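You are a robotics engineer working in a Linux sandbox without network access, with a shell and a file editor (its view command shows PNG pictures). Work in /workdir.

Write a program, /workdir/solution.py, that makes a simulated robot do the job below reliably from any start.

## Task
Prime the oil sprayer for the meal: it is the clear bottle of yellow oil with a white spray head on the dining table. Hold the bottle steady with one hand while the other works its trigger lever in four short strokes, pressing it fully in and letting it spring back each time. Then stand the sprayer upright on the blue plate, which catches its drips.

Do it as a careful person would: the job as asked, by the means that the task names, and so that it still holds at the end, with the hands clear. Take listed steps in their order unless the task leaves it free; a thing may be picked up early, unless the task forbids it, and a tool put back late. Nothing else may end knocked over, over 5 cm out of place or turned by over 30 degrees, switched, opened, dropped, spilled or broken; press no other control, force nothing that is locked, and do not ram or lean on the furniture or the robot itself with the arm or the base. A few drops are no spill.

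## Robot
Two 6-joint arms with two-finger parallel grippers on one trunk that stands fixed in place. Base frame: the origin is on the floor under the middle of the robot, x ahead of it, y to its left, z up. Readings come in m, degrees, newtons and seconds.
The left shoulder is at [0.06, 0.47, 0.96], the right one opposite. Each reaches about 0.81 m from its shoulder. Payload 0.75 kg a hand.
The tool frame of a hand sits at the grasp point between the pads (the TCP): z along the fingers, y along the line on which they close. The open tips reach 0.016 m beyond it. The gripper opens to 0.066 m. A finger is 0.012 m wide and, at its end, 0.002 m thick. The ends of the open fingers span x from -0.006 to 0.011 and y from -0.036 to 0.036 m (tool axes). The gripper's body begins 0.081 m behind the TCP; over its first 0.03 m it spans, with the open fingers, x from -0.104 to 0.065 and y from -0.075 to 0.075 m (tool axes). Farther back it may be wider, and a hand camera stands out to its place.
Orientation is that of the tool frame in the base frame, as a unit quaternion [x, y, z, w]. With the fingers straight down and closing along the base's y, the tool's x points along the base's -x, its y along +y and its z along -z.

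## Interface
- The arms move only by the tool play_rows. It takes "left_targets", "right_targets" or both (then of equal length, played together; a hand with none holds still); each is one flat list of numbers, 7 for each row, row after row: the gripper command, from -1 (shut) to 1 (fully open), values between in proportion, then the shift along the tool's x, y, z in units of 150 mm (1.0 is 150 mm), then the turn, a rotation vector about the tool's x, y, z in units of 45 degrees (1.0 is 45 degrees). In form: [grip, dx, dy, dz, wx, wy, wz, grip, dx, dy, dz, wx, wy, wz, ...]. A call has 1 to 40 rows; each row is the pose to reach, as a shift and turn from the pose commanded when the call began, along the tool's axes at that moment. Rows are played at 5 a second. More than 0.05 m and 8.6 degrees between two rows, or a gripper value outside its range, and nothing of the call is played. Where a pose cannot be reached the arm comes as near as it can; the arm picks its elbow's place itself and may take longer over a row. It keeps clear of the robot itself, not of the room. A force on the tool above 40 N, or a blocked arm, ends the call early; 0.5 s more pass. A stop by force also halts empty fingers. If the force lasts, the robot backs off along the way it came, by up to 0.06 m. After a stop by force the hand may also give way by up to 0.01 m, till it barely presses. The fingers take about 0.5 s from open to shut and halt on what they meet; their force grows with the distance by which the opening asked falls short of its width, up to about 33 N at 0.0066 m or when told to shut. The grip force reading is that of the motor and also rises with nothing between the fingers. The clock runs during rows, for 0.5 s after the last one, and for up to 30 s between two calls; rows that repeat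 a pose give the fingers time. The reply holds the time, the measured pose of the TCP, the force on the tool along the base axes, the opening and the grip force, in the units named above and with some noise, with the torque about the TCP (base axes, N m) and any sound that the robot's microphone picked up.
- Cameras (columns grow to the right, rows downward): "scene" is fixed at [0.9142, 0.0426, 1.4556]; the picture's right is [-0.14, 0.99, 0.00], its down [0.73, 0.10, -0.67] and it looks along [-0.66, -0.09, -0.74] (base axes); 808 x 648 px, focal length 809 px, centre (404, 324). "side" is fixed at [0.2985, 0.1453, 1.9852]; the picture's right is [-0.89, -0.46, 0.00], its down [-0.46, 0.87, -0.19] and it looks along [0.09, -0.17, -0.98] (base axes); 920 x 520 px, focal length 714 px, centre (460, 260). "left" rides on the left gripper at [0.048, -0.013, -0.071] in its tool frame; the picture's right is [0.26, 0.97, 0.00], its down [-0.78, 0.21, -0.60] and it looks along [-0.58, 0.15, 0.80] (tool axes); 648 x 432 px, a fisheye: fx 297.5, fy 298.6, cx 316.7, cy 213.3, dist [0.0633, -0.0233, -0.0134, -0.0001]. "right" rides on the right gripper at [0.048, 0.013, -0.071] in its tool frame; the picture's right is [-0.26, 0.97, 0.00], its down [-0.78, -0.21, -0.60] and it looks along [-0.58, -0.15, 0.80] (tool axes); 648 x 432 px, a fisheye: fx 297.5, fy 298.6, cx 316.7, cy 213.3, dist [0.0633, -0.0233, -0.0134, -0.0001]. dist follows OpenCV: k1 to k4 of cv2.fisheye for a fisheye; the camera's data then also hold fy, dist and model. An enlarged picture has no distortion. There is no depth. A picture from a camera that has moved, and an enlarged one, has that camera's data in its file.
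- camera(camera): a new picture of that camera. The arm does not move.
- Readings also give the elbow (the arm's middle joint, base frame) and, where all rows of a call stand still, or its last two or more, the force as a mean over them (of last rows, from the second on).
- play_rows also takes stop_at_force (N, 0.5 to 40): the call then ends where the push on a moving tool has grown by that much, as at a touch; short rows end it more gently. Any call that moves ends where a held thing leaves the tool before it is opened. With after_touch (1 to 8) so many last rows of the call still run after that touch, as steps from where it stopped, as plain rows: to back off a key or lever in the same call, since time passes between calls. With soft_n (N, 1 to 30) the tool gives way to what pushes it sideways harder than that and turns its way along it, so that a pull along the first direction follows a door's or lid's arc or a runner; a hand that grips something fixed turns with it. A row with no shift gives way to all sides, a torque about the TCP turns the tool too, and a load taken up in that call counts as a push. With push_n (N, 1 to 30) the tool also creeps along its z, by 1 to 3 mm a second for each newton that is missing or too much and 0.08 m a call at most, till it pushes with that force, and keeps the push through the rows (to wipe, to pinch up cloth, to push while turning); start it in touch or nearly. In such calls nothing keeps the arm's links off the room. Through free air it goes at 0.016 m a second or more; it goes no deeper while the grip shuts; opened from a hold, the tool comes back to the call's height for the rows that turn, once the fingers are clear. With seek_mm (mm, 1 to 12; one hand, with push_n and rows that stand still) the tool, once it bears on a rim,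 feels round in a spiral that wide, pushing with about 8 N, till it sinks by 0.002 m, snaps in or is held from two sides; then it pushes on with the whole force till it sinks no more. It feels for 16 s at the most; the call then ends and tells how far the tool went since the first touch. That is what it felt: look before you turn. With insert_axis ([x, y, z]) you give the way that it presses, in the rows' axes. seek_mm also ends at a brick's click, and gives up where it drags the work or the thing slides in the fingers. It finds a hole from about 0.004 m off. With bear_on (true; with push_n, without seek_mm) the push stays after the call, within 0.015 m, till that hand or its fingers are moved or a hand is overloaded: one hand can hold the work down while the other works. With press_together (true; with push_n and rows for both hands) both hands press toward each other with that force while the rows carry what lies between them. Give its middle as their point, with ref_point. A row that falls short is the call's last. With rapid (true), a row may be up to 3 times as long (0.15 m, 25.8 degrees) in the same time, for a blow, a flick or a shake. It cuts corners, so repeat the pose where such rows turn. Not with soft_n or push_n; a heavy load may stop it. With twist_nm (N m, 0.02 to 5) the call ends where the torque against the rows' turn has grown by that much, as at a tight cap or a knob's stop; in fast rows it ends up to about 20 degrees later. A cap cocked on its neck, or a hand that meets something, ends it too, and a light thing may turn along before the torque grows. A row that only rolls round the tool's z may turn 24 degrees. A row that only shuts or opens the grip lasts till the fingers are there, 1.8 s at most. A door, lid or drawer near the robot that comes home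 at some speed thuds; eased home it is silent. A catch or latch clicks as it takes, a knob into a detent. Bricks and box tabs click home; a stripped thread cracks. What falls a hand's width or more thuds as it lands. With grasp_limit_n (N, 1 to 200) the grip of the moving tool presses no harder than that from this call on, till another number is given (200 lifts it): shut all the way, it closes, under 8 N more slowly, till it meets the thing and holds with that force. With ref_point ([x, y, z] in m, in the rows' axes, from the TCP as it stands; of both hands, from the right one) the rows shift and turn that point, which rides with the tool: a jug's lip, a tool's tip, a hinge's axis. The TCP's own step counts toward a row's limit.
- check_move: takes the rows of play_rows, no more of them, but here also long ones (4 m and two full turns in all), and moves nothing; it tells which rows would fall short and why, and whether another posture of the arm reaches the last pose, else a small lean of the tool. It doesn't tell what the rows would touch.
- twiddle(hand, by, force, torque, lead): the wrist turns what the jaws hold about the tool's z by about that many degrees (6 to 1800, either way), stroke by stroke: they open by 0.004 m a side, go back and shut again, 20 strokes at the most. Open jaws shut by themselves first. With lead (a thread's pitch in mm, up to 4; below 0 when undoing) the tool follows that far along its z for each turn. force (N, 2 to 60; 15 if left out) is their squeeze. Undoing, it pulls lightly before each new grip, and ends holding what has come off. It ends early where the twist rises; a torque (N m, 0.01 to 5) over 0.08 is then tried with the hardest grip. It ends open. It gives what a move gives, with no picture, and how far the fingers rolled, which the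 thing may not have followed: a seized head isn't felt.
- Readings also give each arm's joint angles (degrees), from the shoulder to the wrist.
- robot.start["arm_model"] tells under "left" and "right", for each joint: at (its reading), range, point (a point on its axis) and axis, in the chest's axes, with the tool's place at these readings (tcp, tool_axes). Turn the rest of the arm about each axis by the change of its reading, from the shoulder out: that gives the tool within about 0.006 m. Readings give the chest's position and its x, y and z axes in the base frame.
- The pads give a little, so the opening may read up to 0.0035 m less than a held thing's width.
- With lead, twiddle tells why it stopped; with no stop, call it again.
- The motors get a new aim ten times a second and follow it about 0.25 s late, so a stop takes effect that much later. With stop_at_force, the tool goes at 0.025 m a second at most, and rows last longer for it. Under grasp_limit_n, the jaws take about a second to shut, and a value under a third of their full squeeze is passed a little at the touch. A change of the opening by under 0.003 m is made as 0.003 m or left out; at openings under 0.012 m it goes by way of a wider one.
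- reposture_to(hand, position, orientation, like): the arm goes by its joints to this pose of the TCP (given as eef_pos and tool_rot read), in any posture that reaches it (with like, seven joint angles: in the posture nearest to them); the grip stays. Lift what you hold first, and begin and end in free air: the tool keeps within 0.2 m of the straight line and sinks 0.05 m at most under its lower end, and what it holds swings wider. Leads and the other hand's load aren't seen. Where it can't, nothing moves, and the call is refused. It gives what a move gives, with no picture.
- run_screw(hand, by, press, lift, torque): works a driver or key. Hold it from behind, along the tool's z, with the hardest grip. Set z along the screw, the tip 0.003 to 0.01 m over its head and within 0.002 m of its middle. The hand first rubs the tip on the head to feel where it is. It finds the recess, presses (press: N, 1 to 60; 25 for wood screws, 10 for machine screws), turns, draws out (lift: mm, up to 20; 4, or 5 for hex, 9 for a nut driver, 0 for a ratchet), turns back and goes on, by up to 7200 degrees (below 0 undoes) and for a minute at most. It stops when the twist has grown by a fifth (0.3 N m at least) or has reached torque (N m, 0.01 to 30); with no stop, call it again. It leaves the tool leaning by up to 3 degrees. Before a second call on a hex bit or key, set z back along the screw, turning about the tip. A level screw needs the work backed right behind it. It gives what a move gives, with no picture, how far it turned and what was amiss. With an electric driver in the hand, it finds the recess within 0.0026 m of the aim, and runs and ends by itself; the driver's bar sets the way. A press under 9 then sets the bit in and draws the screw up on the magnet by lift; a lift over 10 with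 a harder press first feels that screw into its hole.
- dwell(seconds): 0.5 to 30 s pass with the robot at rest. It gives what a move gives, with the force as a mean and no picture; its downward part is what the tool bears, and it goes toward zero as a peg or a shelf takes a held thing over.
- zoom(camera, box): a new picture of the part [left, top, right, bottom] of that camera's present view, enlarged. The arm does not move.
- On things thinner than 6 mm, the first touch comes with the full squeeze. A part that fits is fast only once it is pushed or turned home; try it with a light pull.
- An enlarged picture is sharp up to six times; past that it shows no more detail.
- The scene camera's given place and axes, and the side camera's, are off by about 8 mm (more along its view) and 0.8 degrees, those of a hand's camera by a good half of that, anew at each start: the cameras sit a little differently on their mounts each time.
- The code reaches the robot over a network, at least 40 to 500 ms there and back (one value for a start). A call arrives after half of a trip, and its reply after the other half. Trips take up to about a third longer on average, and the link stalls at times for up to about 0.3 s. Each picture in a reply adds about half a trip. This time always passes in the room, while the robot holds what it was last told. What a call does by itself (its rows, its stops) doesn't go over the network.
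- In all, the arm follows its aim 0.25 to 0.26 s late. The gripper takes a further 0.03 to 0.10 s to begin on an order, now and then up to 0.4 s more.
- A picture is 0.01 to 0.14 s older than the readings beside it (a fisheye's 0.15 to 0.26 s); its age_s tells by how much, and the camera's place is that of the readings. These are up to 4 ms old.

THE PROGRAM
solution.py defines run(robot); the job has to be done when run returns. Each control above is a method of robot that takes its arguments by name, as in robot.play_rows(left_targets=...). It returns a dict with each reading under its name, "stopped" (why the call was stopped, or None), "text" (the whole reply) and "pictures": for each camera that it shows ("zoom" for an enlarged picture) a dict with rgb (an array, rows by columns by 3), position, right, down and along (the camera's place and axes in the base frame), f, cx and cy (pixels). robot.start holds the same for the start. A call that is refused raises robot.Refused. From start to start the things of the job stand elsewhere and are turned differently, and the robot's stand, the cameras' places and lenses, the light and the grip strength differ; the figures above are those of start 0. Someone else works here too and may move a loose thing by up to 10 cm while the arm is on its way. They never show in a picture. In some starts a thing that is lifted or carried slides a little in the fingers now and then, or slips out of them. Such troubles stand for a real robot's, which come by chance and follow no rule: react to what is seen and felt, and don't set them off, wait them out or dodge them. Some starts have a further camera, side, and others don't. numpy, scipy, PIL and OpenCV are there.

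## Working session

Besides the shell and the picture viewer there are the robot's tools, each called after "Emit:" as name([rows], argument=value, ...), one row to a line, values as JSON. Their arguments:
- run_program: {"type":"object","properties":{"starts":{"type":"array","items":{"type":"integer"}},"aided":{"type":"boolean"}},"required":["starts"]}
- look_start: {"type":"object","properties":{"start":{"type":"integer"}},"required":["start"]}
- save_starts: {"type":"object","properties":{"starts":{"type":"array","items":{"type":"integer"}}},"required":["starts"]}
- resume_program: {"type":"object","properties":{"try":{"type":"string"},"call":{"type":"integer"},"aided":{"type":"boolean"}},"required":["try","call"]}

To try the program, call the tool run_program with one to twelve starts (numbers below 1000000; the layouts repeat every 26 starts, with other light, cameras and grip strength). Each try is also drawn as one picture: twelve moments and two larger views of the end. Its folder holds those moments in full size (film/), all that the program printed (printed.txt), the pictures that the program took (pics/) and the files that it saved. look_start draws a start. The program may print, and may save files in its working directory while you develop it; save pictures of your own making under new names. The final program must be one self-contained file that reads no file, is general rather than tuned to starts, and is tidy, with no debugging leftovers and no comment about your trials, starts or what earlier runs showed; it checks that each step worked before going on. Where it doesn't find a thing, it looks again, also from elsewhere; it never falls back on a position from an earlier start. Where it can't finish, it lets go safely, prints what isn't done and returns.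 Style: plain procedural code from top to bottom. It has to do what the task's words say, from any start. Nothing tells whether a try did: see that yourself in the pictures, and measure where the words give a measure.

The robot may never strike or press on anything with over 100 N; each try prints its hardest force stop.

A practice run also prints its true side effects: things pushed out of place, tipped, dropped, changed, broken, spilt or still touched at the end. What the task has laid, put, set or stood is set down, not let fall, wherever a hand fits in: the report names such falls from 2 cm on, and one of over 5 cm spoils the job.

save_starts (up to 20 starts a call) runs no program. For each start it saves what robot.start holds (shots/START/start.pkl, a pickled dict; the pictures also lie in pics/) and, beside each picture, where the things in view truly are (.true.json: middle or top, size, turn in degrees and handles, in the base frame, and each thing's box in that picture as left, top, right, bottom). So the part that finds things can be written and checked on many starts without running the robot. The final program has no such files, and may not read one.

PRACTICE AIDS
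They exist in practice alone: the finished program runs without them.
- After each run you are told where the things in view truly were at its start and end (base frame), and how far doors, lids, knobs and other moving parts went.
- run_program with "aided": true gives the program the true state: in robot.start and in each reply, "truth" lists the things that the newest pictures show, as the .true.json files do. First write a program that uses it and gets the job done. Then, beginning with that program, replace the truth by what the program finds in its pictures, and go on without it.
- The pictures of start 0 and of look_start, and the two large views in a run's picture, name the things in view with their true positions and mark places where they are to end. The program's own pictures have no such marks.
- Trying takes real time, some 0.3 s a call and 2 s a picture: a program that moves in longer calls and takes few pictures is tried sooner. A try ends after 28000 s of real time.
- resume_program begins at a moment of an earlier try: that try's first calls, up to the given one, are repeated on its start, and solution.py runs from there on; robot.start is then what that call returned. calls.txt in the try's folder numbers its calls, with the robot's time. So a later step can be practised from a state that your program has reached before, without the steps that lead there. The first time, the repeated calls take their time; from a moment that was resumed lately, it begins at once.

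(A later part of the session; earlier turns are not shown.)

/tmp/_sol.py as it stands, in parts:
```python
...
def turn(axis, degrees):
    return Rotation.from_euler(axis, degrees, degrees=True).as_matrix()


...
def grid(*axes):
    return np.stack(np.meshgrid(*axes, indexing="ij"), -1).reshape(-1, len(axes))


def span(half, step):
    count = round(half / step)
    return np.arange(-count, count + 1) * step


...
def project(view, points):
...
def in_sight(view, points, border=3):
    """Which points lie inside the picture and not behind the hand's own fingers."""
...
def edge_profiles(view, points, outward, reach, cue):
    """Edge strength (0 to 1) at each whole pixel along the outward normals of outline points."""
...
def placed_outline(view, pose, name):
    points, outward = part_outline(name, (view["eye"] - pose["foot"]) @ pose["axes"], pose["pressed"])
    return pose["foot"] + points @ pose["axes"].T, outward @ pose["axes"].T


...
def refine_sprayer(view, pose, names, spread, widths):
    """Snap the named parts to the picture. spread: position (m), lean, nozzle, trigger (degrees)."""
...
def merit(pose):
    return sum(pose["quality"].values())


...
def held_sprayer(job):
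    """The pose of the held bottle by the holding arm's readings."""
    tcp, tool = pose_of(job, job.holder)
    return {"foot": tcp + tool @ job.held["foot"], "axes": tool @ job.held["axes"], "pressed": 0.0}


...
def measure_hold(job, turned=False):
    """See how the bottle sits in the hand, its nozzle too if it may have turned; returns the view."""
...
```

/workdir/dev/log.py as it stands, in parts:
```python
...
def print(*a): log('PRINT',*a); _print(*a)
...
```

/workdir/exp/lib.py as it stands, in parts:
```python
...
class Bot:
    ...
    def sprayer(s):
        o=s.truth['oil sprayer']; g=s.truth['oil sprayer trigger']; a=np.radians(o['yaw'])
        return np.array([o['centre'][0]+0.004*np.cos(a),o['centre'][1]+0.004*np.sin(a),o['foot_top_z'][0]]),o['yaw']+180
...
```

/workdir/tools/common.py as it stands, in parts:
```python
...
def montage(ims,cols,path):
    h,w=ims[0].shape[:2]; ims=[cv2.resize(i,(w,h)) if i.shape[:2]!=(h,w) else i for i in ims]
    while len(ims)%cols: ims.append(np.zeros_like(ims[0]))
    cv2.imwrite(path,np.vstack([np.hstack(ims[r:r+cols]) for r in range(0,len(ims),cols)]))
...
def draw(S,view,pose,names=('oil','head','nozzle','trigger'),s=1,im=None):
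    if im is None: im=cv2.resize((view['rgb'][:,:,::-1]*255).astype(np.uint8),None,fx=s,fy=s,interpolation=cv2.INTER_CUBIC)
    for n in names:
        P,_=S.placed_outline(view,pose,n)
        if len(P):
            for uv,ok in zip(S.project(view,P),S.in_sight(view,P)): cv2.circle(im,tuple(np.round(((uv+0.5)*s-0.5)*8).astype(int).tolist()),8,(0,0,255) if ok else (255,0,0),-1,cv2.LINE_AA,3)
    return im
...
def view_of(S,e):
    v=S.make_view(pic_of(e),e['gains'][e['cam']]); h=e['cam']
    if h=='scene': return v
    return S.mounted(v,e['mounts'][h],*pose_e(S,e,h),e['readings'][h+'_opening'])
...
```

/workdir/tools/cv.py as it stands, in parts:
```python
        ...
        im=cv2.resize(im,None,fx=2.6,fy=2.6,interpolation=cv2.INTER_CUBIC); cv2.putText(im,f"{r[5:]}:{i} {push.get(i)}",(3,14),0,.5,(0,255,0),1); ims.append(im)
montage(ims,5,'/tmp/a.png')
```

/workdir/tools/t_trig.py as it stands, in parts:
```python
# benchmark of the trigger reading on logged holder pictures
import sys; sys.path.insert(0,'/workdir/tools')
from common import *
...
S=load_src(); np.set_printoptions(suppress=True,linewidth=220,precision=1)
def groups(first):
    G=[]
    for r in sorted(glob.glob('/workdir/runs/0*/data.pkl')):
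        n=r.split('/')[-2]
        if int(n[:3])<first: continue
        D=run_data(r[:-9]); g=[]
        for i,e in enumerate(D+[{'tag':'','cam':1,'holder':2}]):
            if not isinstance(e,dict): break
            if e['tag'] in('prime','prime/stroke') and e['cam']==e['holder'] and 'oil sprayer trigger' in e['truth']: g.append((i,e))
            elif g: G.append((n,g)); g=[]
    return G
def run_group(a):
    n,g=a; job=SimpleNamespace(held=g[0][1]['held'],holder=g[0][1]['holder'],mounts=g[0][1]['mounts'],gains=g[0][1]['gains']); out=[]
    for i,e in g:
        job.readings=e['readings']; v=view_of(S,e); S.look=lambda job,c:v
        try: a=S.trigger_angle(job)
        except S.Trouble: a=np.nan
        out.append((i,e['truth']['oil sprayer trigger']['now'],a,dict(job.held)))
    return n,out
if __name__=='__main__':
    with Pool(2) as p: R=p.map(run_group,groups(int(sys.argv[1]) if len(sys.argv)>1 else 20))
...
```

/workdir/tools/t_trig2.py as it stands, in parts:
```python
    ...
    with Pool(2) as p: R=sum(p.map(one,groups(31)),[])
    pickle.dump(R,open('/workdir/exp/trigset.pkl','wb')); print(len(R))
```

```bash
cd /workdir; export OMP_NUM_THREADS=1 OPENBLAS_NUM_THREADS=1; cat > tools/t_trig3.py <<'E'
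import sys; sys.path.insert(0,'/workdir/tools')
from t_trig import *
R=pickle.load(open('/workdir/exp/trigset.pkl','rb'))
TW=S.span(6,2); AN=np.arange(-3,24.)
def one(a):
    n,i,e,sp=a; v=view_of(S,e); out={}
    body=np.vstack([S.project(v,S.placed_outline(v,sp,k)[0]) for k in('neck','head')])
    for tw in TW:
        for an in AN:
            t=dict(sp,axes=sp['axes']@S.turn('z',tw),pressed=an); rec=[]
            for name in('nozzle','trigger'):
                if name=='nozzle' and an!=AN[0]: rec.append(out[tw,AN[0]][0]); continue
                P,O=S.placed_outline(v,t,name); px,nm,ed,_=S.edge_profiles(v,P,O,2,'lab')
                loc=(P-t['foot'])@t['axes']; ol=O@t['axes']
                rec.append(np.c_[ed@[.1,.25,.3,.25,.1],S.in_sight(v,P),np.linalg.norm(px[:,None]-body,axis=2).min(1),ol[:,0],loc[:,2]].astype(np.float32))
            out[tw,an]=rec
    return n,i,e['truth']['oil sprayer trigger']['now'],out
if __name__=='__main__':
    with Pool(2) as p: Q=p.map(one,R)
    pickle.dump(Q,open('/tmp/trig3.pkl','wb'))
E
time python3 tools/t_trig3.py; cat > /tmp/s.py <<'E'
import pickle,numpy as np
np.set_printoptions(suppress=True,linewidth=220,precision=1)
Q=pickle.load(open('/tmp/trig3.pkl','rb')); TW=np.arange(-6,7,2.); AN=np.arange(-3,24.)
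def base(r): return (r[:,0]-.3)@r[:,1]
def paired(r):
    s=(r[:,0]-.3)*r[:,1]; a,b=s[r[:,3]>0].sum(),s[r[:,3]<=0].sum(); return 2*min(a,b)+.0*max(a,b)
def half(r):
    s=(r[:,0]-.3)*r[:,1]; a,b=s[r[:,3]>0].sum(),s[r[:,3]<=0].sum(); return 1.5*min(a,b)+.5*max(a,b)
def outer(r):
    s=(r[:,0]-.3)*r[:,1]; a,b=s[r[:,3]>0].sum(),s[r[:,3]<=0].sum(); return 1.5*a+.5*b
def far(r): return (r[:,0]-.3)@(r[:,1]*(r[:,2]>5))
def mean(r): return 30*(r[:,0]-.3)@r[:,1]/(r[:,1].sum()+5)
for f in(base,paired,half,outer,far,mean):
  for top in(23,21):
    M=[]
    for n,i,t,o in Q:
        p=np.array([max(base(o[tw,an][0])+f(o[tw,an][1])-.02*tw**2 for tw in TW) for an in AN if an<=top]); A=AN[:len(p)]
        M.append((p[np.abs(A-t)<=3.5].max()-p[np.abs(A-t)>6].max(),n,i,t,A[p.argmax()]))
    M.sort(); d=np.array([m[4]-m[3] for m in M]); full=np.array([m[3]>16 for m in M])
    print(f.__name__,top,'margin',np.percentile([m[0] for m in M],[1,5,50]),'full err sd %.2f'%d[full].std(),[(round(float(m[0]),1),m[1],m[2],m[3],int(m[4])) for m in M[:5]])
E
python3 /tmp/s.py
```

```text
base 23 margin [2.2 4.  9.9] full err sd 0.65 [(-1.8, '036_start9', 46, -0.0, 23), (-1.5, '036_start9', 78, -0.0, 22), (1.2, '032_start11', 55, 2.0, 4), (1.3, '036_start16', 82, -0.0, 0), (1.6, '032_start11', 57, 3.2, 6)]
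base 21 margin [2.  4.  9.9] full err sd 0.76 [(-1.5, '036_start9', 78, -0.0, 21), (-1.2, '032_start11', 56, 20.0, 12), (0.2, '036_start9', 46, -0.0, -3), (1.2, '032_start11', 54, 20.0, 21), (1.3, '036_start16', 82, -0.0, 0)]
paired 23 margin [-0.8  2.5 10.5] full err sd 1.76 [(-3.3, '032_start11', 54, 20.0, 11), (-3.2, '032_start11', 56, 20.0, 13), (-2.1, '036_start9', 46, -0.0, 23), (-1.9, '035_start2', 21, 20.0, 5), (-1.1, '035_start2', 22, 20.0, 5)]
paired 21 margin [-0.5  2.5 10.5] full err sd 1.74 [(-3.3, '032_start11', 54, 20.0, 11), (-3.2, '032_start11', 56, 20.0, 13), (-1.9, '035_start2', 21, 20.0, 5), (-1.1, '035_start2', 22, 20.0, 5), (-0.9, '035_start1', 145, -0.0, 8)]
half 23 margin [ 1.2  3.8 10.4] full err sd 0.84 [(-2.0, '036_start9', 46, -0.0, 23), (-1.0, '036_start9', 78, -0.0, 20), (-0.8, '032_start11', 56, 20.0, 12), (0.2, '032_start11', 54, 20.0, 23), (0.9, '035_start1', 145, -0.0, -1)]
half 21 margin [ 1.3  3.8 10.4] full err sd 0.98 [(-2.6, '032_start11', 56, 20.0, 12), (-1.7, '032_start11', 54, 20.0, 11), (-1.0, '036_start9', 78, -0.0, 20), (0.6, '036_start9', 46, -0.0, -2), (0.9, '035_start1', 145, -0.0, -1)]
outer 23 margin [-0.   2.2 10.8] full err sd 0.59 [(-1.9, '036_start9', 46, -0.0, 11), (-1.6, '036_start9', 78, -0.0, 11), (-1.0, '036_start19', 42, -0.0, 12), (-0.9, '036_start16', 80, -0.0, 13), (-0.9, '036_start19', 45, -0.0, 10)]
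outer 21 margin [ 0.1  2.2 11. ] full err sd 0.49 [(-1.9, '036_start9', 46, -0.0, 11), (-1.6, '036_start9', 78, -0.0, 11), (-1.0, '036_start19', 42, -0.0, 12), (-0.9, '036_start16', 80, -0.0, 13), (-0.9, '036_start19', 45, -0.0, 10)]
far 23 margin [2.2 4.1 9.7] full err sd 0.66 [(-1.5, '036_start9', 78, -0.0, 21), (-0.5, '036_start9', 46, -0.0, 22), (1.2, '032_start11', 55, 2.0, 4), (1.3, '036_start16', 82, -0.0, 0), (1.6, '032_start11', 57, 3.2, 6)]
far 21 margin [2.  4.2 9.8] full err sd 0.76 [(-1.5, '036_start9', 78, -0.0, 21), (-1.2, '032_start11', 56, 20.0, 12), (0.2, '036_start9', 46, -0.0, -3), (1.2, '032_start11', 54, 20.0, 21), (1.3, '036_start16', 82, -0.0, 0)]
mean 23 margin [2.4 4.  7.1] full err sd 0.63 [(-2.4, '032_start11', 55, 2.0, 22), (-2.1, '032_start11', 57, 3.2, 23), (-0.8, '036_start9', 46, -0.0, 23), (-0.3, '036_start9', 78, -0.0, 22), (2.2, '032_start9', 58, -0.0, 0)]
mean 21 margin [2.4 4.  7.2] full err sd 0.55 [(-1.5, '032_start11', 55, 2.0, 21), (-0.4, '032_start11', 57, 3.2, 21), (-0.2, '036_start9', 78, -0.0, 21), (0.5, '032_start11', 56, 20.0, 21), (0.9, '036_start9', 46, -0.0, -3)]
real	1m4.483s
user	1m59.586s
sys	0m1.093s
```

```bash
cd /workdir; export OMP_NUM_THREADS=1; cat > /tmp/d.py <<'E'
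import sys; sys.path.insert(0,'/workdir/tools')
from t_trig import *
R=pickle.load(open('/workdir/exp/trigset.pkl','rb')); ims=[]
for n,i,e,sp in R:
    if (n,i) in(('036_start9',46),('036_start9',78),('032_start11',56)):
        v=view_of(S,e)
        for an in(0,21):
            im=draw(S,v,dict(sp,pressed=an),list(S.CUES),3); c=np.clip(3*S.project(v,sp['foot']+sp['axes']@[.02,0,.19]).astype(int),[280,250],3*v['size']-[280,250])
            im=im[c[1]-250:c[1]+250,c[0]-280:c[0]+280].copy(); cv2.putText(im,f'{n}:{i} {an}',(5,20),0,.6,(0,255,0),2); ims.append(im)
montage([ims[k] for k in(0,2,4,1,3,5)],3,'/tmp/a.png')
E
python3 /tmp/d.py
```

```text
(no output)
```

View /tmp/a.png

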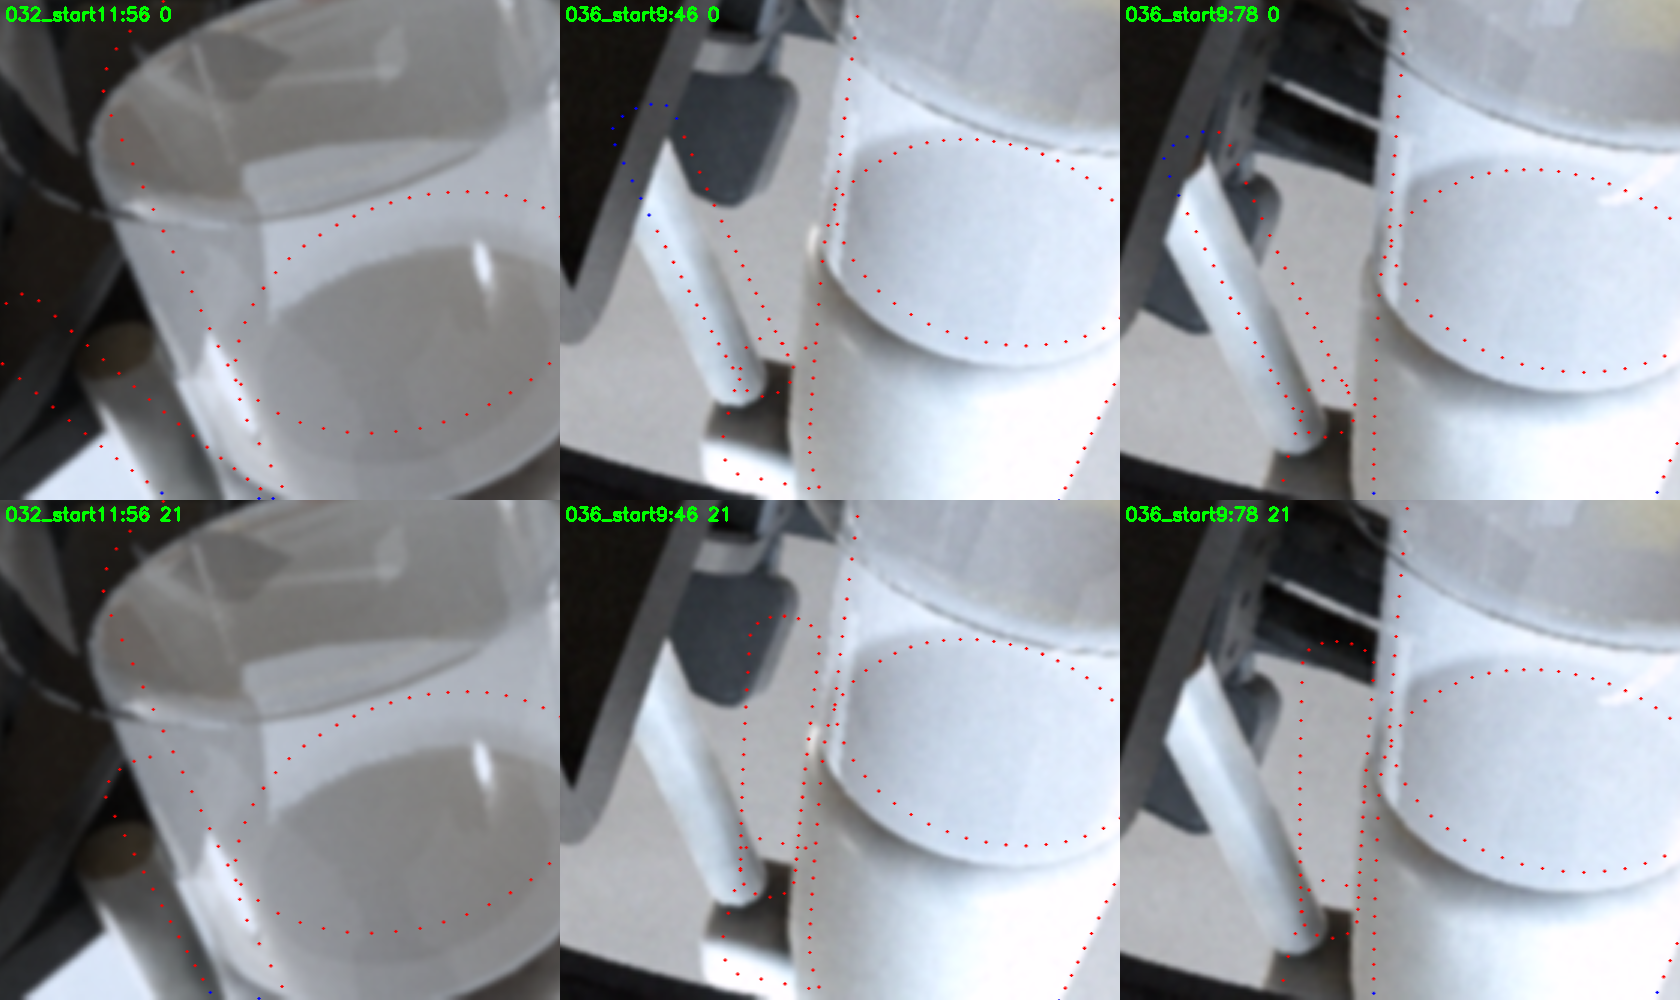

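```bash
cd /workdir; export OMP_NUM_THREADS=1 OPENBLAS_NUM_THREADS=1; cat > tools/t_trig4.py <<'E'
import sys; sys.path.insert(0,'/workdir/tools')
from t_trig import *
R=pickle.load(open('/workdir/exp/trigset.pkl','rb'))
def search(view,sprayer):
    scores={}
    for twist,angle in S.grid(S.span(6,2),np.arange(-3,24.0)):
        trial=dict(sprayer,axes=sprayer["axes"]@S.turn("z",twist),pressed=angle); scores[twist,angle]=-0.02*twist**2
        for name in("nozzle","trigger"):
            points,outward=S.placed_outline(view,trial,name); edges=S.edge_profiles(view,points,outward,2,"lab")[2]
            scores[twist,angle]+=(edges@[0.1,0.25,0.3,0.25,0.1]-0.3)@S.in_sight(view,points)
    twist,angle=max(scores,key=scores.get)
    q=S.refine_sprayer(view,dict(sprayer,axes=sprayer["axes"]@S.turn("z",twist),pressed=angle),list(S.CUES),(0.001,0.5,2,2),[2,2,2])
    return q['pressed'],S.merit(q),scores[twist,angle],q['quality'].get('trigger',0)
def one(a):
    n,i,e,sp=a; v=view_of(S,e)
    job=SimpleNamespace(holder=e['holder'],mounts=e['mounts'],gains=e['gains'],readings=e['readings'],held=e['held']); S.look=lambda job,c:v
    S.measure_hold(job); h=S.held_sprayer(job)
    return n,i,e['truth']['oil sprayer trigger']['now'],[search(v,p) for p in(sp,h,S.refine_sprayer(v,h,["oil","neck","head"],(0.003,2,1,0.01),[6,4,3,2]))]
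with Pool(2) as p: Q=p.map(one,R)
pickle.dump(Q,open('/tmp/trig4.pkl','wb'))
E
time python3 tools/t_trig4.py; cat > /tmp/s.py <<'E'
import pickle,numpy as np
np.set_printoptions(suppress=True,linewidth=220,precision=2)
Q=pickle.load(open('/tmp/trig4.pkl','rb')); T=np.array([q[2] for q in Q]); A=np.array([q[3] for q in Q]); k=np.arange(len(T))
def rep(name,a):
    d=a-T; print(name,*[f"{n} mean {d[m].mean():.2f} sd {d[m].std():.2f} {np.percentile(d[m],[0,2,98,100])}" for n,m in(('rest',T<1),('mid',(T>=1)&(T<16)),('full',T>=16))],sep='\n    ')
for j,n in enumerate(('oil+neck','hold','all three')): rep(n,A[:,j,0])
for js in((0,1),(0,2),(0,1,2)):
    B=A[:,js]; rep(f'merit{js}',B[k,B[:,:,1].argmax(1),0]); rep(f'score{js}',B[k,B[:,:,2].argmax(1),0])
E
python3 /tmp/s.py
```

```text
oil+neck
    rest mean 0.60 sd 2.63 [-3.83 -3.31  2.39 22.8 ]
    mid mean -0.00 sd 0.71 [-1.84 -1.22  1.31  3.24]
    full mean 0.08 sd 0.58 [-1.81 -1.02  0.82  4.09]
hold
    rest mean 1.51 sd 2.66 [-2.72 -2.63  6.4  23.4 ]
    mid mean 0.71 sd 2.68 [-1.83 -0.86  2.32 20.25]
    full mean 0.28 sd 0.80 [-3.51 -1.8   1.04  3.86]
all three
    rest mean 0.67 sd 2.09 [-3.83 -3.05  3.41 20.45]
    mid mean 0.38 sd 2.81 [-2.14 -1.06  1.52 19.93]
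    full mean 0.13 sd 0.61 [-1.84 -1.11  0.83  4.3 ]
merit(0, 1)
    rest mean 0.96 sd 2.56 [-3.83 -2.76  3.1  22.8 ]
    mid mean 0.54 sd 2.70 [-1.22 -1.02  2.32 20.25]
    full mean 0.23 sd 0.65 [-1.81 -1.03  0.98  3.86]
score(0, 1)
    rest mean 1.22 sd 2.51 [-3.83 -3.14  3.46 22.8 ]
    mid mean 0.33 sd 0.65 [-0.99 -0.87  1.53  3.24]
    full mean 0.27 sd 0.62 [-1.78 -0.92  1.    3.86]
merit(0, 2)
    rest mean 0.67 sd 2.59 [-3.83 -2.88  2.49 22.8 ]
    mid mean 0.36 sd 2.82 [-1.84 -1.15  1.52 19.93]
    full mean 0.11 sd 0.59 [-1.81 -1.02  0.83  4.3 ]
score(0, 2)
    rest mean 0.68 sd 2.56 [-3.83 -2.93  2.45 22.8 ]
    mid mean 0.04 sd 0.66 [-2.14 -1.05  1.3   3.24]
    full mean 0.12 sd 0.60 [-1.84 -1.05  0.91  4.3 ]
merit(0, 1, 2)
    rest mean 0.94 sd 2.54 [-3.83 -2.88  3.1  22.8 ]
    mid mean 0.54 sd 2.83 [-1.22 -1.05  2.32 20.25]
    full mean 0.23 sd 0.66 [-1.81 -1.04  0.98  4.3 ]
score(0, 1, 2)
    rest mean 1.21 sd 2.49 [-3.83 -2.93  3.46 22.8 ]
    mid mean 0.32 sd 0.65 [-0.99 -0.87  1.53  3.24]
    full mean 0.27 sd 0.59 [-1.78 -0.86  0.94  3.86]
real	6m33.041s
user	12m38.617s
sys	0m13.620s
```

```bash
cd /workdir; cat > /tmp/s2.py <<'E'
import pickle,numpy as np
np.set_printoptions(suppress=True,linewidth=220,precision=2)
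Q=pickle.load(open('/tmp/trig3.pkl','rb')); TW=np.arange(-6,7,2.); AN=np.arange(-3,24.)
def base(r): return (r[:,0]-.3)@r[:,1]
def outer(r): m=(r[:,3]>.3)*r[:,1]; return r[:,0]@m/(m.sum()+1e-9)
rows=[]
for n,i,t,o in Q:
    k=max(((tw,an) for tw in TW for an in AN if an>=17),key=lambda k:base(o[k][0])+base(o[k][1])-.02*k[0]**2); rows.append((t,outer(o[k][1]),n,i))
for name,m in(('true full',lambda t:t>=17),('true <13',lambda t:t<13)):
    s=sorted([r for r in rows if m(r[0])],key=lambda r:r[1]); print(name,len(s),np.percentile([r[1] for r in s],[0,2,10,50,90,98,100]),[(r[2],r[3],r[0],round(float(r[1]),2)) for r in (s[:4] if 'full' in name else s[-4:])])
print([(r[2],r[3],round(float(r[1]),2)) for r in rows if r[2]=='036_start9' and r[3] in(46,78)])
Q4=pickle.load(open('/tmp/trig4.pkl','rb'))
for n,i,t,a in Q4:
    if max(abs(x[0]-t) for x in a)>5: print(n,i,t,np.array(a).ravel())
print('quality of right answers',np.percentile([a[0][3] for n,i,t,a in Q4 if t>17],[0,2,10,50]),np.percentile([a[0][3] for n,i,t,a in Q4 if t<1],[0,2,10,50]))
def smart(r,an):
    s=(r[:,0]-.3)*r[:,1]; a,b=s[r[:,3]>0].sum(),s[r[:,3]<=0].sum()
    return a+(min(a,b) if an>13 else b)
def smart2(r,an):
    s=(r[:,0]-.3)*r[:,1]; a,b=s[r[:,3]>0].sum(),s[r[:,3]<=0].sum()
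    return a+min(b,a+2)
for f in(smart,smart2):
    M=[]
    for n,i,t,o in Q:
        p=np.array([max(base(o[tw,an][0])+f(o[tw,an][1],an)-.02*tw**2 for tw in TW) for an in AN]); A=AN
        M.append((p[np.abs(A-t)<=3.5].max()-p[np.abs(A-t)>6].max(),n,i,t,A[p.argmax()]))
    M.sort(); d=np.array([m[4]-m[3] for m in M]); full=np.array([m[3]>16 for m in M])
    print(f.__name__,'margin',np.percentile([m[0] for m in M],[1,5,50]),'full err sd %.2f'%d[full].std(),[(round(float(m[0]),1),m[1],m[2],m[3],int(m[4])) for m in M[:6]])
E
python3 /tmp/s2.py
```

```text
true full 235 [0.34 0.47 0.58 0.76 0.84 0.87 0.92] [('031_start22', 71, 20.0, 0.34), ('031_start22', 47, 20.0, 0.41), ('031_start22', 46, 20.0, 0.43), ('031_start22', 45, 20.0, 0.46)]
true <13 267 [0.12 0.25 0.36 0.52 0.61 0.66 0.72] [('032_start11', 57, 3.2, 0.67), ('032_start17', 51, -0.0, 0.69), ('032_start17', 82, -0.0, 0.69), ('034_start17', 54, -0.0, 0.72)]
[('036_start9', 46, 0.44), ('036_start9', 78, 0.37)]
031_start22 48 -0.0 [ 0.33  2.44 12.01  0.82  6.03  1.9   3.27  0.23  0.08  2.46 11.78  0.83]
032_start11 55 2.0 [ 3.31  1.28  6.95  0.46 22.25  1.54  5.81  0.52 21.72  1.47  5.77  0.44]
032_start11 57 3.2 [ 6.44  1.3   7.38  0.46 21.18  1.45  5.97  0.45 23.13  1.63  6.26  0.63]
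036_start16 82 -0.0 [-0.1   2.15  2.92  0.85 23.4   1.61  2.77  0.29 -0.79  1.99  2.53  0.73]
036_start18 53 -0.0 [ 0.47  2.64 11.67  0.9   6.39  1.57  5.8   0.35  0.48  2.64 11.71  0.9 ]
036_start18 55 -0.0 [ 0.59  2.33 10.28  0.69  2.57  1.77  5.6   0.54 20.45  1.47  4.85  0.33]
036_start9 46 -0.0 [22.8   2.16  7.82  0.39  6.89  1.95  3.18  0.31  6.32  2.02  3.55  0.38]
036_start9 65 -0.0 [ 0.23  3.15 11.88  0.49 21.88  2.25  6.21  0.38  0.23  3.16 11.38  0.5 ]
036_start9 78 -0.0 [21.76  2.11  8.67  0.39  6.68  2.    4.12  0.44  6.69  2.    4.7   0.44]
quality of right answers [0.48 0.56 0.66 0.82] [0.38 0.48 0.59 0.78]
smart margin [2.15 3.96 9.52] full err sd 0.68 [(-1.4, '036_start9', 46, -0.0, 23), (-0.9, '036_start9', 78, -0.0, 11), (1.2, '032_start11', 55, 2.0, 4), (1.6, '032_start11', 57, 3.2, 6), (1.6, '036_start16', 82, -0.0, 0), (2.0, '032_start11', 52, 20.0, 20)]
smart2 margin [ 1.79  3.8  10.28] full err sd 0.64 [(-1.8, '036_start9', 46, -0.0, 23), (-0.9, '036_start9', 78, -0.0, 11), (0.6, '035_start1', 145, -0.0, 0), (1.2, '032_start11', 55, 2.0, 4), (1.3, '036_start16', 82, -0.0, 0), (1.6, '032_start11', 57, 3.2, 6)]
```

```bash
cd /workdir; export OMP_NUM_THREADS=1 OPENBLAS_NUM_THREADS=1; cat > tools/t_trig5.py <<'E'
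import sys; sys.path.insert(0,'/workdir/tools')
from t_trig import *
R=pickle.load(open('/workdir/exp/trigset.pkl','rb')); Q4=pickle.load(open('/tmp/trig4.pkl','rb'))
R=[r for k,(r,q) in enumerate(zip(R,Q4)) if k%4==0 or max(abs(x[0]-q[2]) for x in q[3])>2.7]
def support(view,pose,name):
    points,outward=S.placed_outline(view,pose,name)
    return (S.edge_profiles(view,points,outward,2,"lab")[2]@[0.1,0.25,0.3,0.25,0.1]-0.3)@S.in_sight(view,points)
def one(a):
    n,i,e,sp=a; v=view_of(S,e); out=[]
    for lean in(0,-1.5,1.5,-3,3):
        ax=sp['axes']@S.turn('y',lean); p=dict(sp,axes=ax,foot=sp['foot']+(sp['axes']-ax)@[0,0,.09]); best=(-99,)
        for tw in S.span(6,2):
            t=dict(p,axes=ax@S.turn('z',tw)); s0=support(v,t,'nozzle')-.02*tw**2
            for an in np.arange(-3,24.): best=max(best,(s0+support(v,dict(t,pressed=an),'trigger'),tw,an))
        q=S.refine_sprayer(v,dict(p,axes=ax@S.turn('z',best[1]),pressed=best[2]),list(S.CUES),(0.001,0.5,2,2),[2,2,2])
        out.append((q['pressed'],S.merit(q),best[0],q['quality'].get('trigger',0),support(v,p,'neck')+support(v,p,'head'),abs(lean)))
    return n,i,e['truth']['oil sprayer trigger']['now'],out
with Pool(2) as p: Q=p.map(one,R)
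pickle.dump(Q,open('/tmp/trig5.pkl','wb'))
E
time python3 tools/t_trig5.py; cat > /tmp/s.py <<'E'
import pickle,numpy as np
np.set_printoptions(suppress=True,linewidth=220,precision=2)
Q=pickle.load(open('/tmp/trig5.pkl','rb')); T=np.array([q[2] for q in Q]); A=np.array([q[3] for q in Q]); k=np.arange(len(T)); print(len(T))
def rep(name,s):
    d=A[k,s.argmax(1),0]-T; print(f'{name:12s}',*[f"{n} {d[m].mean():.2f} sd {d[m].std():.2f} {np.percentile(d[m],[0,100])}" for n,m in(('rest',T<1),('mid',(T>=1)&(T<16)),('full',T>=16))])
rep('base',-A[...,5]); rep('merit',A[...,1]); rep('merit-pen',A[...,1]-.1*A[...,5]); rep('score',A[...,2]); rep('score-pen',A[...,2]-A[...,5])
for w in(.25,.5,1): rep(f'joint{w}',A[...,2]+w*A[...,4]); rep(f'joint{w}-pen',A[...,2]+w*A[...,4]-.5*A[...,5])
rep('fallback',np.where(A[:,:1,3]<.5,A[...,1]+A[...,3],-A[...,5]))
E
python3 /tmp/s.py
```

```text
182
base         rest 0.85 sd 3.68 [-3.83 22.8 ] mid -0.02 sd 0.92 [-1.84  3.24] full 0.20 sd 0.87 [-1.02  4.09]
merit        rest 0.38 sd 1.75 [-3.83  2.82] mid 0.45 sd 3.15 [-1.84 16.45] full 0.19 sd 0.88 [-1.02  4.09]
merit-pen    rest 0.40 sd 1.75 [-3.83  2.82] mid -0.02 sd 0.92 [-1.84  3.24] full 0.20 sd 0.87 [-1.02  4.09]
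score        rest 1.17 sd 4.23 [-3.83 22.47] mid 0.60 sd 3.35 [-1.84 17.32] full -0.12 sd 1.03 [-4.04  3.68]
score-pen    rest 0.65 sd 2.83 [-3.83 21.52] mid -0.02 sd 0.92 [-1.84  3.24] full 0.01 sd 1.09 [-4.04  4.09]
joint0.25    rest 0.40 sd 1.75 [-3.83  2.82] mid -0.02 sd 0.92 [-1.84  3.24] full 0.14 sd 0.72 [-1.02  3.68]
joint0.25-pen rest 0.40 sd 1.75 [-3.83  2.82] mid -0.02 sd 0.92 [-1.84  3.24] full 0.20 sd 0.87 [-1.02  4.09]
joint0.5     rest 0.40 sd 1.75 [-3.83  2.82] mid -0.02 sd 0.92 [-1.84  3.24] full 0.20 sd 0.87 [-1.02  4.09]
joint0.5-pen rest 0.40 sd 1.75 [-3.83  2.82] mid -0.02 sd 0.92 [-1.84  3.24] full 0.20 sd 0.87 [-1.02  4.09]
joint1       rest 0.63 sd 2.93 [-3.83 22.8 ] mid -0.02 sd 0.92 [-1.84  3.24] full 0.20 sd 0.87 [-1.02  4.09]
joint1-pen   rest 0.63 sd 2.93 [-3.83 22.8 ] mid -0.02 sd 0.92 [-1.84  3.24] full 0.20 sd 0.87 [-1.02  4.09]
fallback     rest 0.40 sd 1.75 [-3.83  2.82] mid 1.01 sd 4.38 [-1.84 16.84] full 0.20 sd 0.87 [-1.02  4.09]
real	1m11.142s
user	2m19.681s
sys	0m0.195s
```

```bash
cd /workdir; ls; cat tools/build.sh; wc -l src/*; cat src/00_head.py
```

```text
__pycache__
bak
dev
exp
log.txt
pics
runs
shots
solution.py
src
start0
tools
#!/bin/bash
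cd /workdir; cat src/*.py "$@" > solution.py; python3 -m py_compile solution.py && wc -l solution.py
   77 src/00_head.py
  486 src/10_vision.py
  188 src/20_motion.py
  141 src/30_plan.py
  474 src/40_job.py
 1366 total
from contextlib import suppress
from types import SimpleNamespace

import cv2
import numpy as np
from scipy.ndimage import gaussian_filter1d, map_coordinates, maximum_filter1d
from scipy.spatial.transform import Rotation

UP = np.array([0.0, 0.0, 1.0])
TABLE = 0.75
PLATE_RADIUS = 0.105
PLATE_RIM = 0.02
PLATE_FLOOR = 0.008
OBSTACLE_RADIUS = 0.04
OIL_RADIUS, OIL_HEIGHTS = 0.0277, (0.005, 0.095)
NECK_RADIUS, NECK_HEIGHTS = 0.0224, (0.136, 0.171)
HEAD_RADIUS, HEAD_HEIGHTS = 0.0233, (0.176, 0.24)
PIVOT = np.array([0.0311, 0.0, 0.22])
TRIGGER_RADIUS = 0.0046
TRIGGER_LENGTH = 0.055
TRIGGER_SLANT = 19.7
TRIGGER_STOP = 19.9
TRIGGER_IN = 18.4
TRIGGER_OUT = 10.0
WEAK_MERIT, FAIR_MERIT, SURE_MERIT = 1.45, 1.7, 2.1
NOZZLE_ANGLES = np.arange(-180, 180, 4)
CLEAR_NOZZLE = 6
FINGER = np.array([[-0.0223, 0.0056, -0.04], [-0.0018, 0.0, 0.0178], [0.0079, 0.0, 0.0178],
                   [0.0079, 0.0027, 0.0178], [0.0162, 0.0191, -0.022]])

SIDE = {"left": 1, "right": -1}
OTHER = {"left": "right", "right": "left"}
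SHOULDER = {hand: np.array([0.06, 0.47 * side, 0.96]) for hand, side in SIDE.items()}
MIRROR = {"left": np.array([-1, 1, 1, -1, 1, -1]), "right": np.ones(6)}
UPPER_ARM = np.array([0.06, 0.0, 0.3])
FOREARM = 0.3
HAND = 0.2
SAG = np.array([0.0, -1.3, -0.55, 0.0, 0.0, 0.0])
SLACK = np.array([0.15, 1.05, 0.5, 0.0, 0.0, 0.0])
SLACK_GAIN = 10
GIVE = np.array([0.38, 0.32, 0.3, 0.45, 0.45, 3.0])
WEIGHT = 3.5
ROW_UNITS = np.repeat([0.15, np.radians(45)], 3)

PLATFORM_FRONT = 0.18
GRASP_HEIGHT = 0.112
GRASP_PITCH = 15
LOOK_PITCH = 30
LOOK_DISTANCE = 0.14
PRESS_POINT = np.array([0.05, 0.0, 0.176])
PRESS_OVERLAP = 0.009
BRACING = np.array([1, 0.4, 0.4, 1, 1, 1])
LIGHTEST_PUSH = 8
HARDEST_PUSH = 30
PRESS_ROLL = 6
PRESS_PITCH = 8
FINGER_WEDGE = -7.4
EASY_STRETCH, LONGEST_STRETCH = 0.55, 0.58
HOVER = 0.038
LEG = 0.05
DIRECTIONS = np.arange(-150, 151, 5)
REGRASP_COST = 2.5
EASY_LIFT, HARDEST_LIFT, EASY_LOWERING = 2.06, 2.13, 2.26
CLEARANCE = 0.17
LOOKOUTS = [(40, -18, 87, -3, 93, 10), (29, -3, 70, 3, 108, -30), (13, 13, 49, 10, 113, -63)]
HELD_OPENING = 0.058
GREATEST_SKEW = 16
READY_GAP = 0.036
STROKES = 4
ATTEMPTS = 30
FRUITLESS_GRASPS = 8


class Trouble(Exception):
    """A step did not go as planned."""
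```

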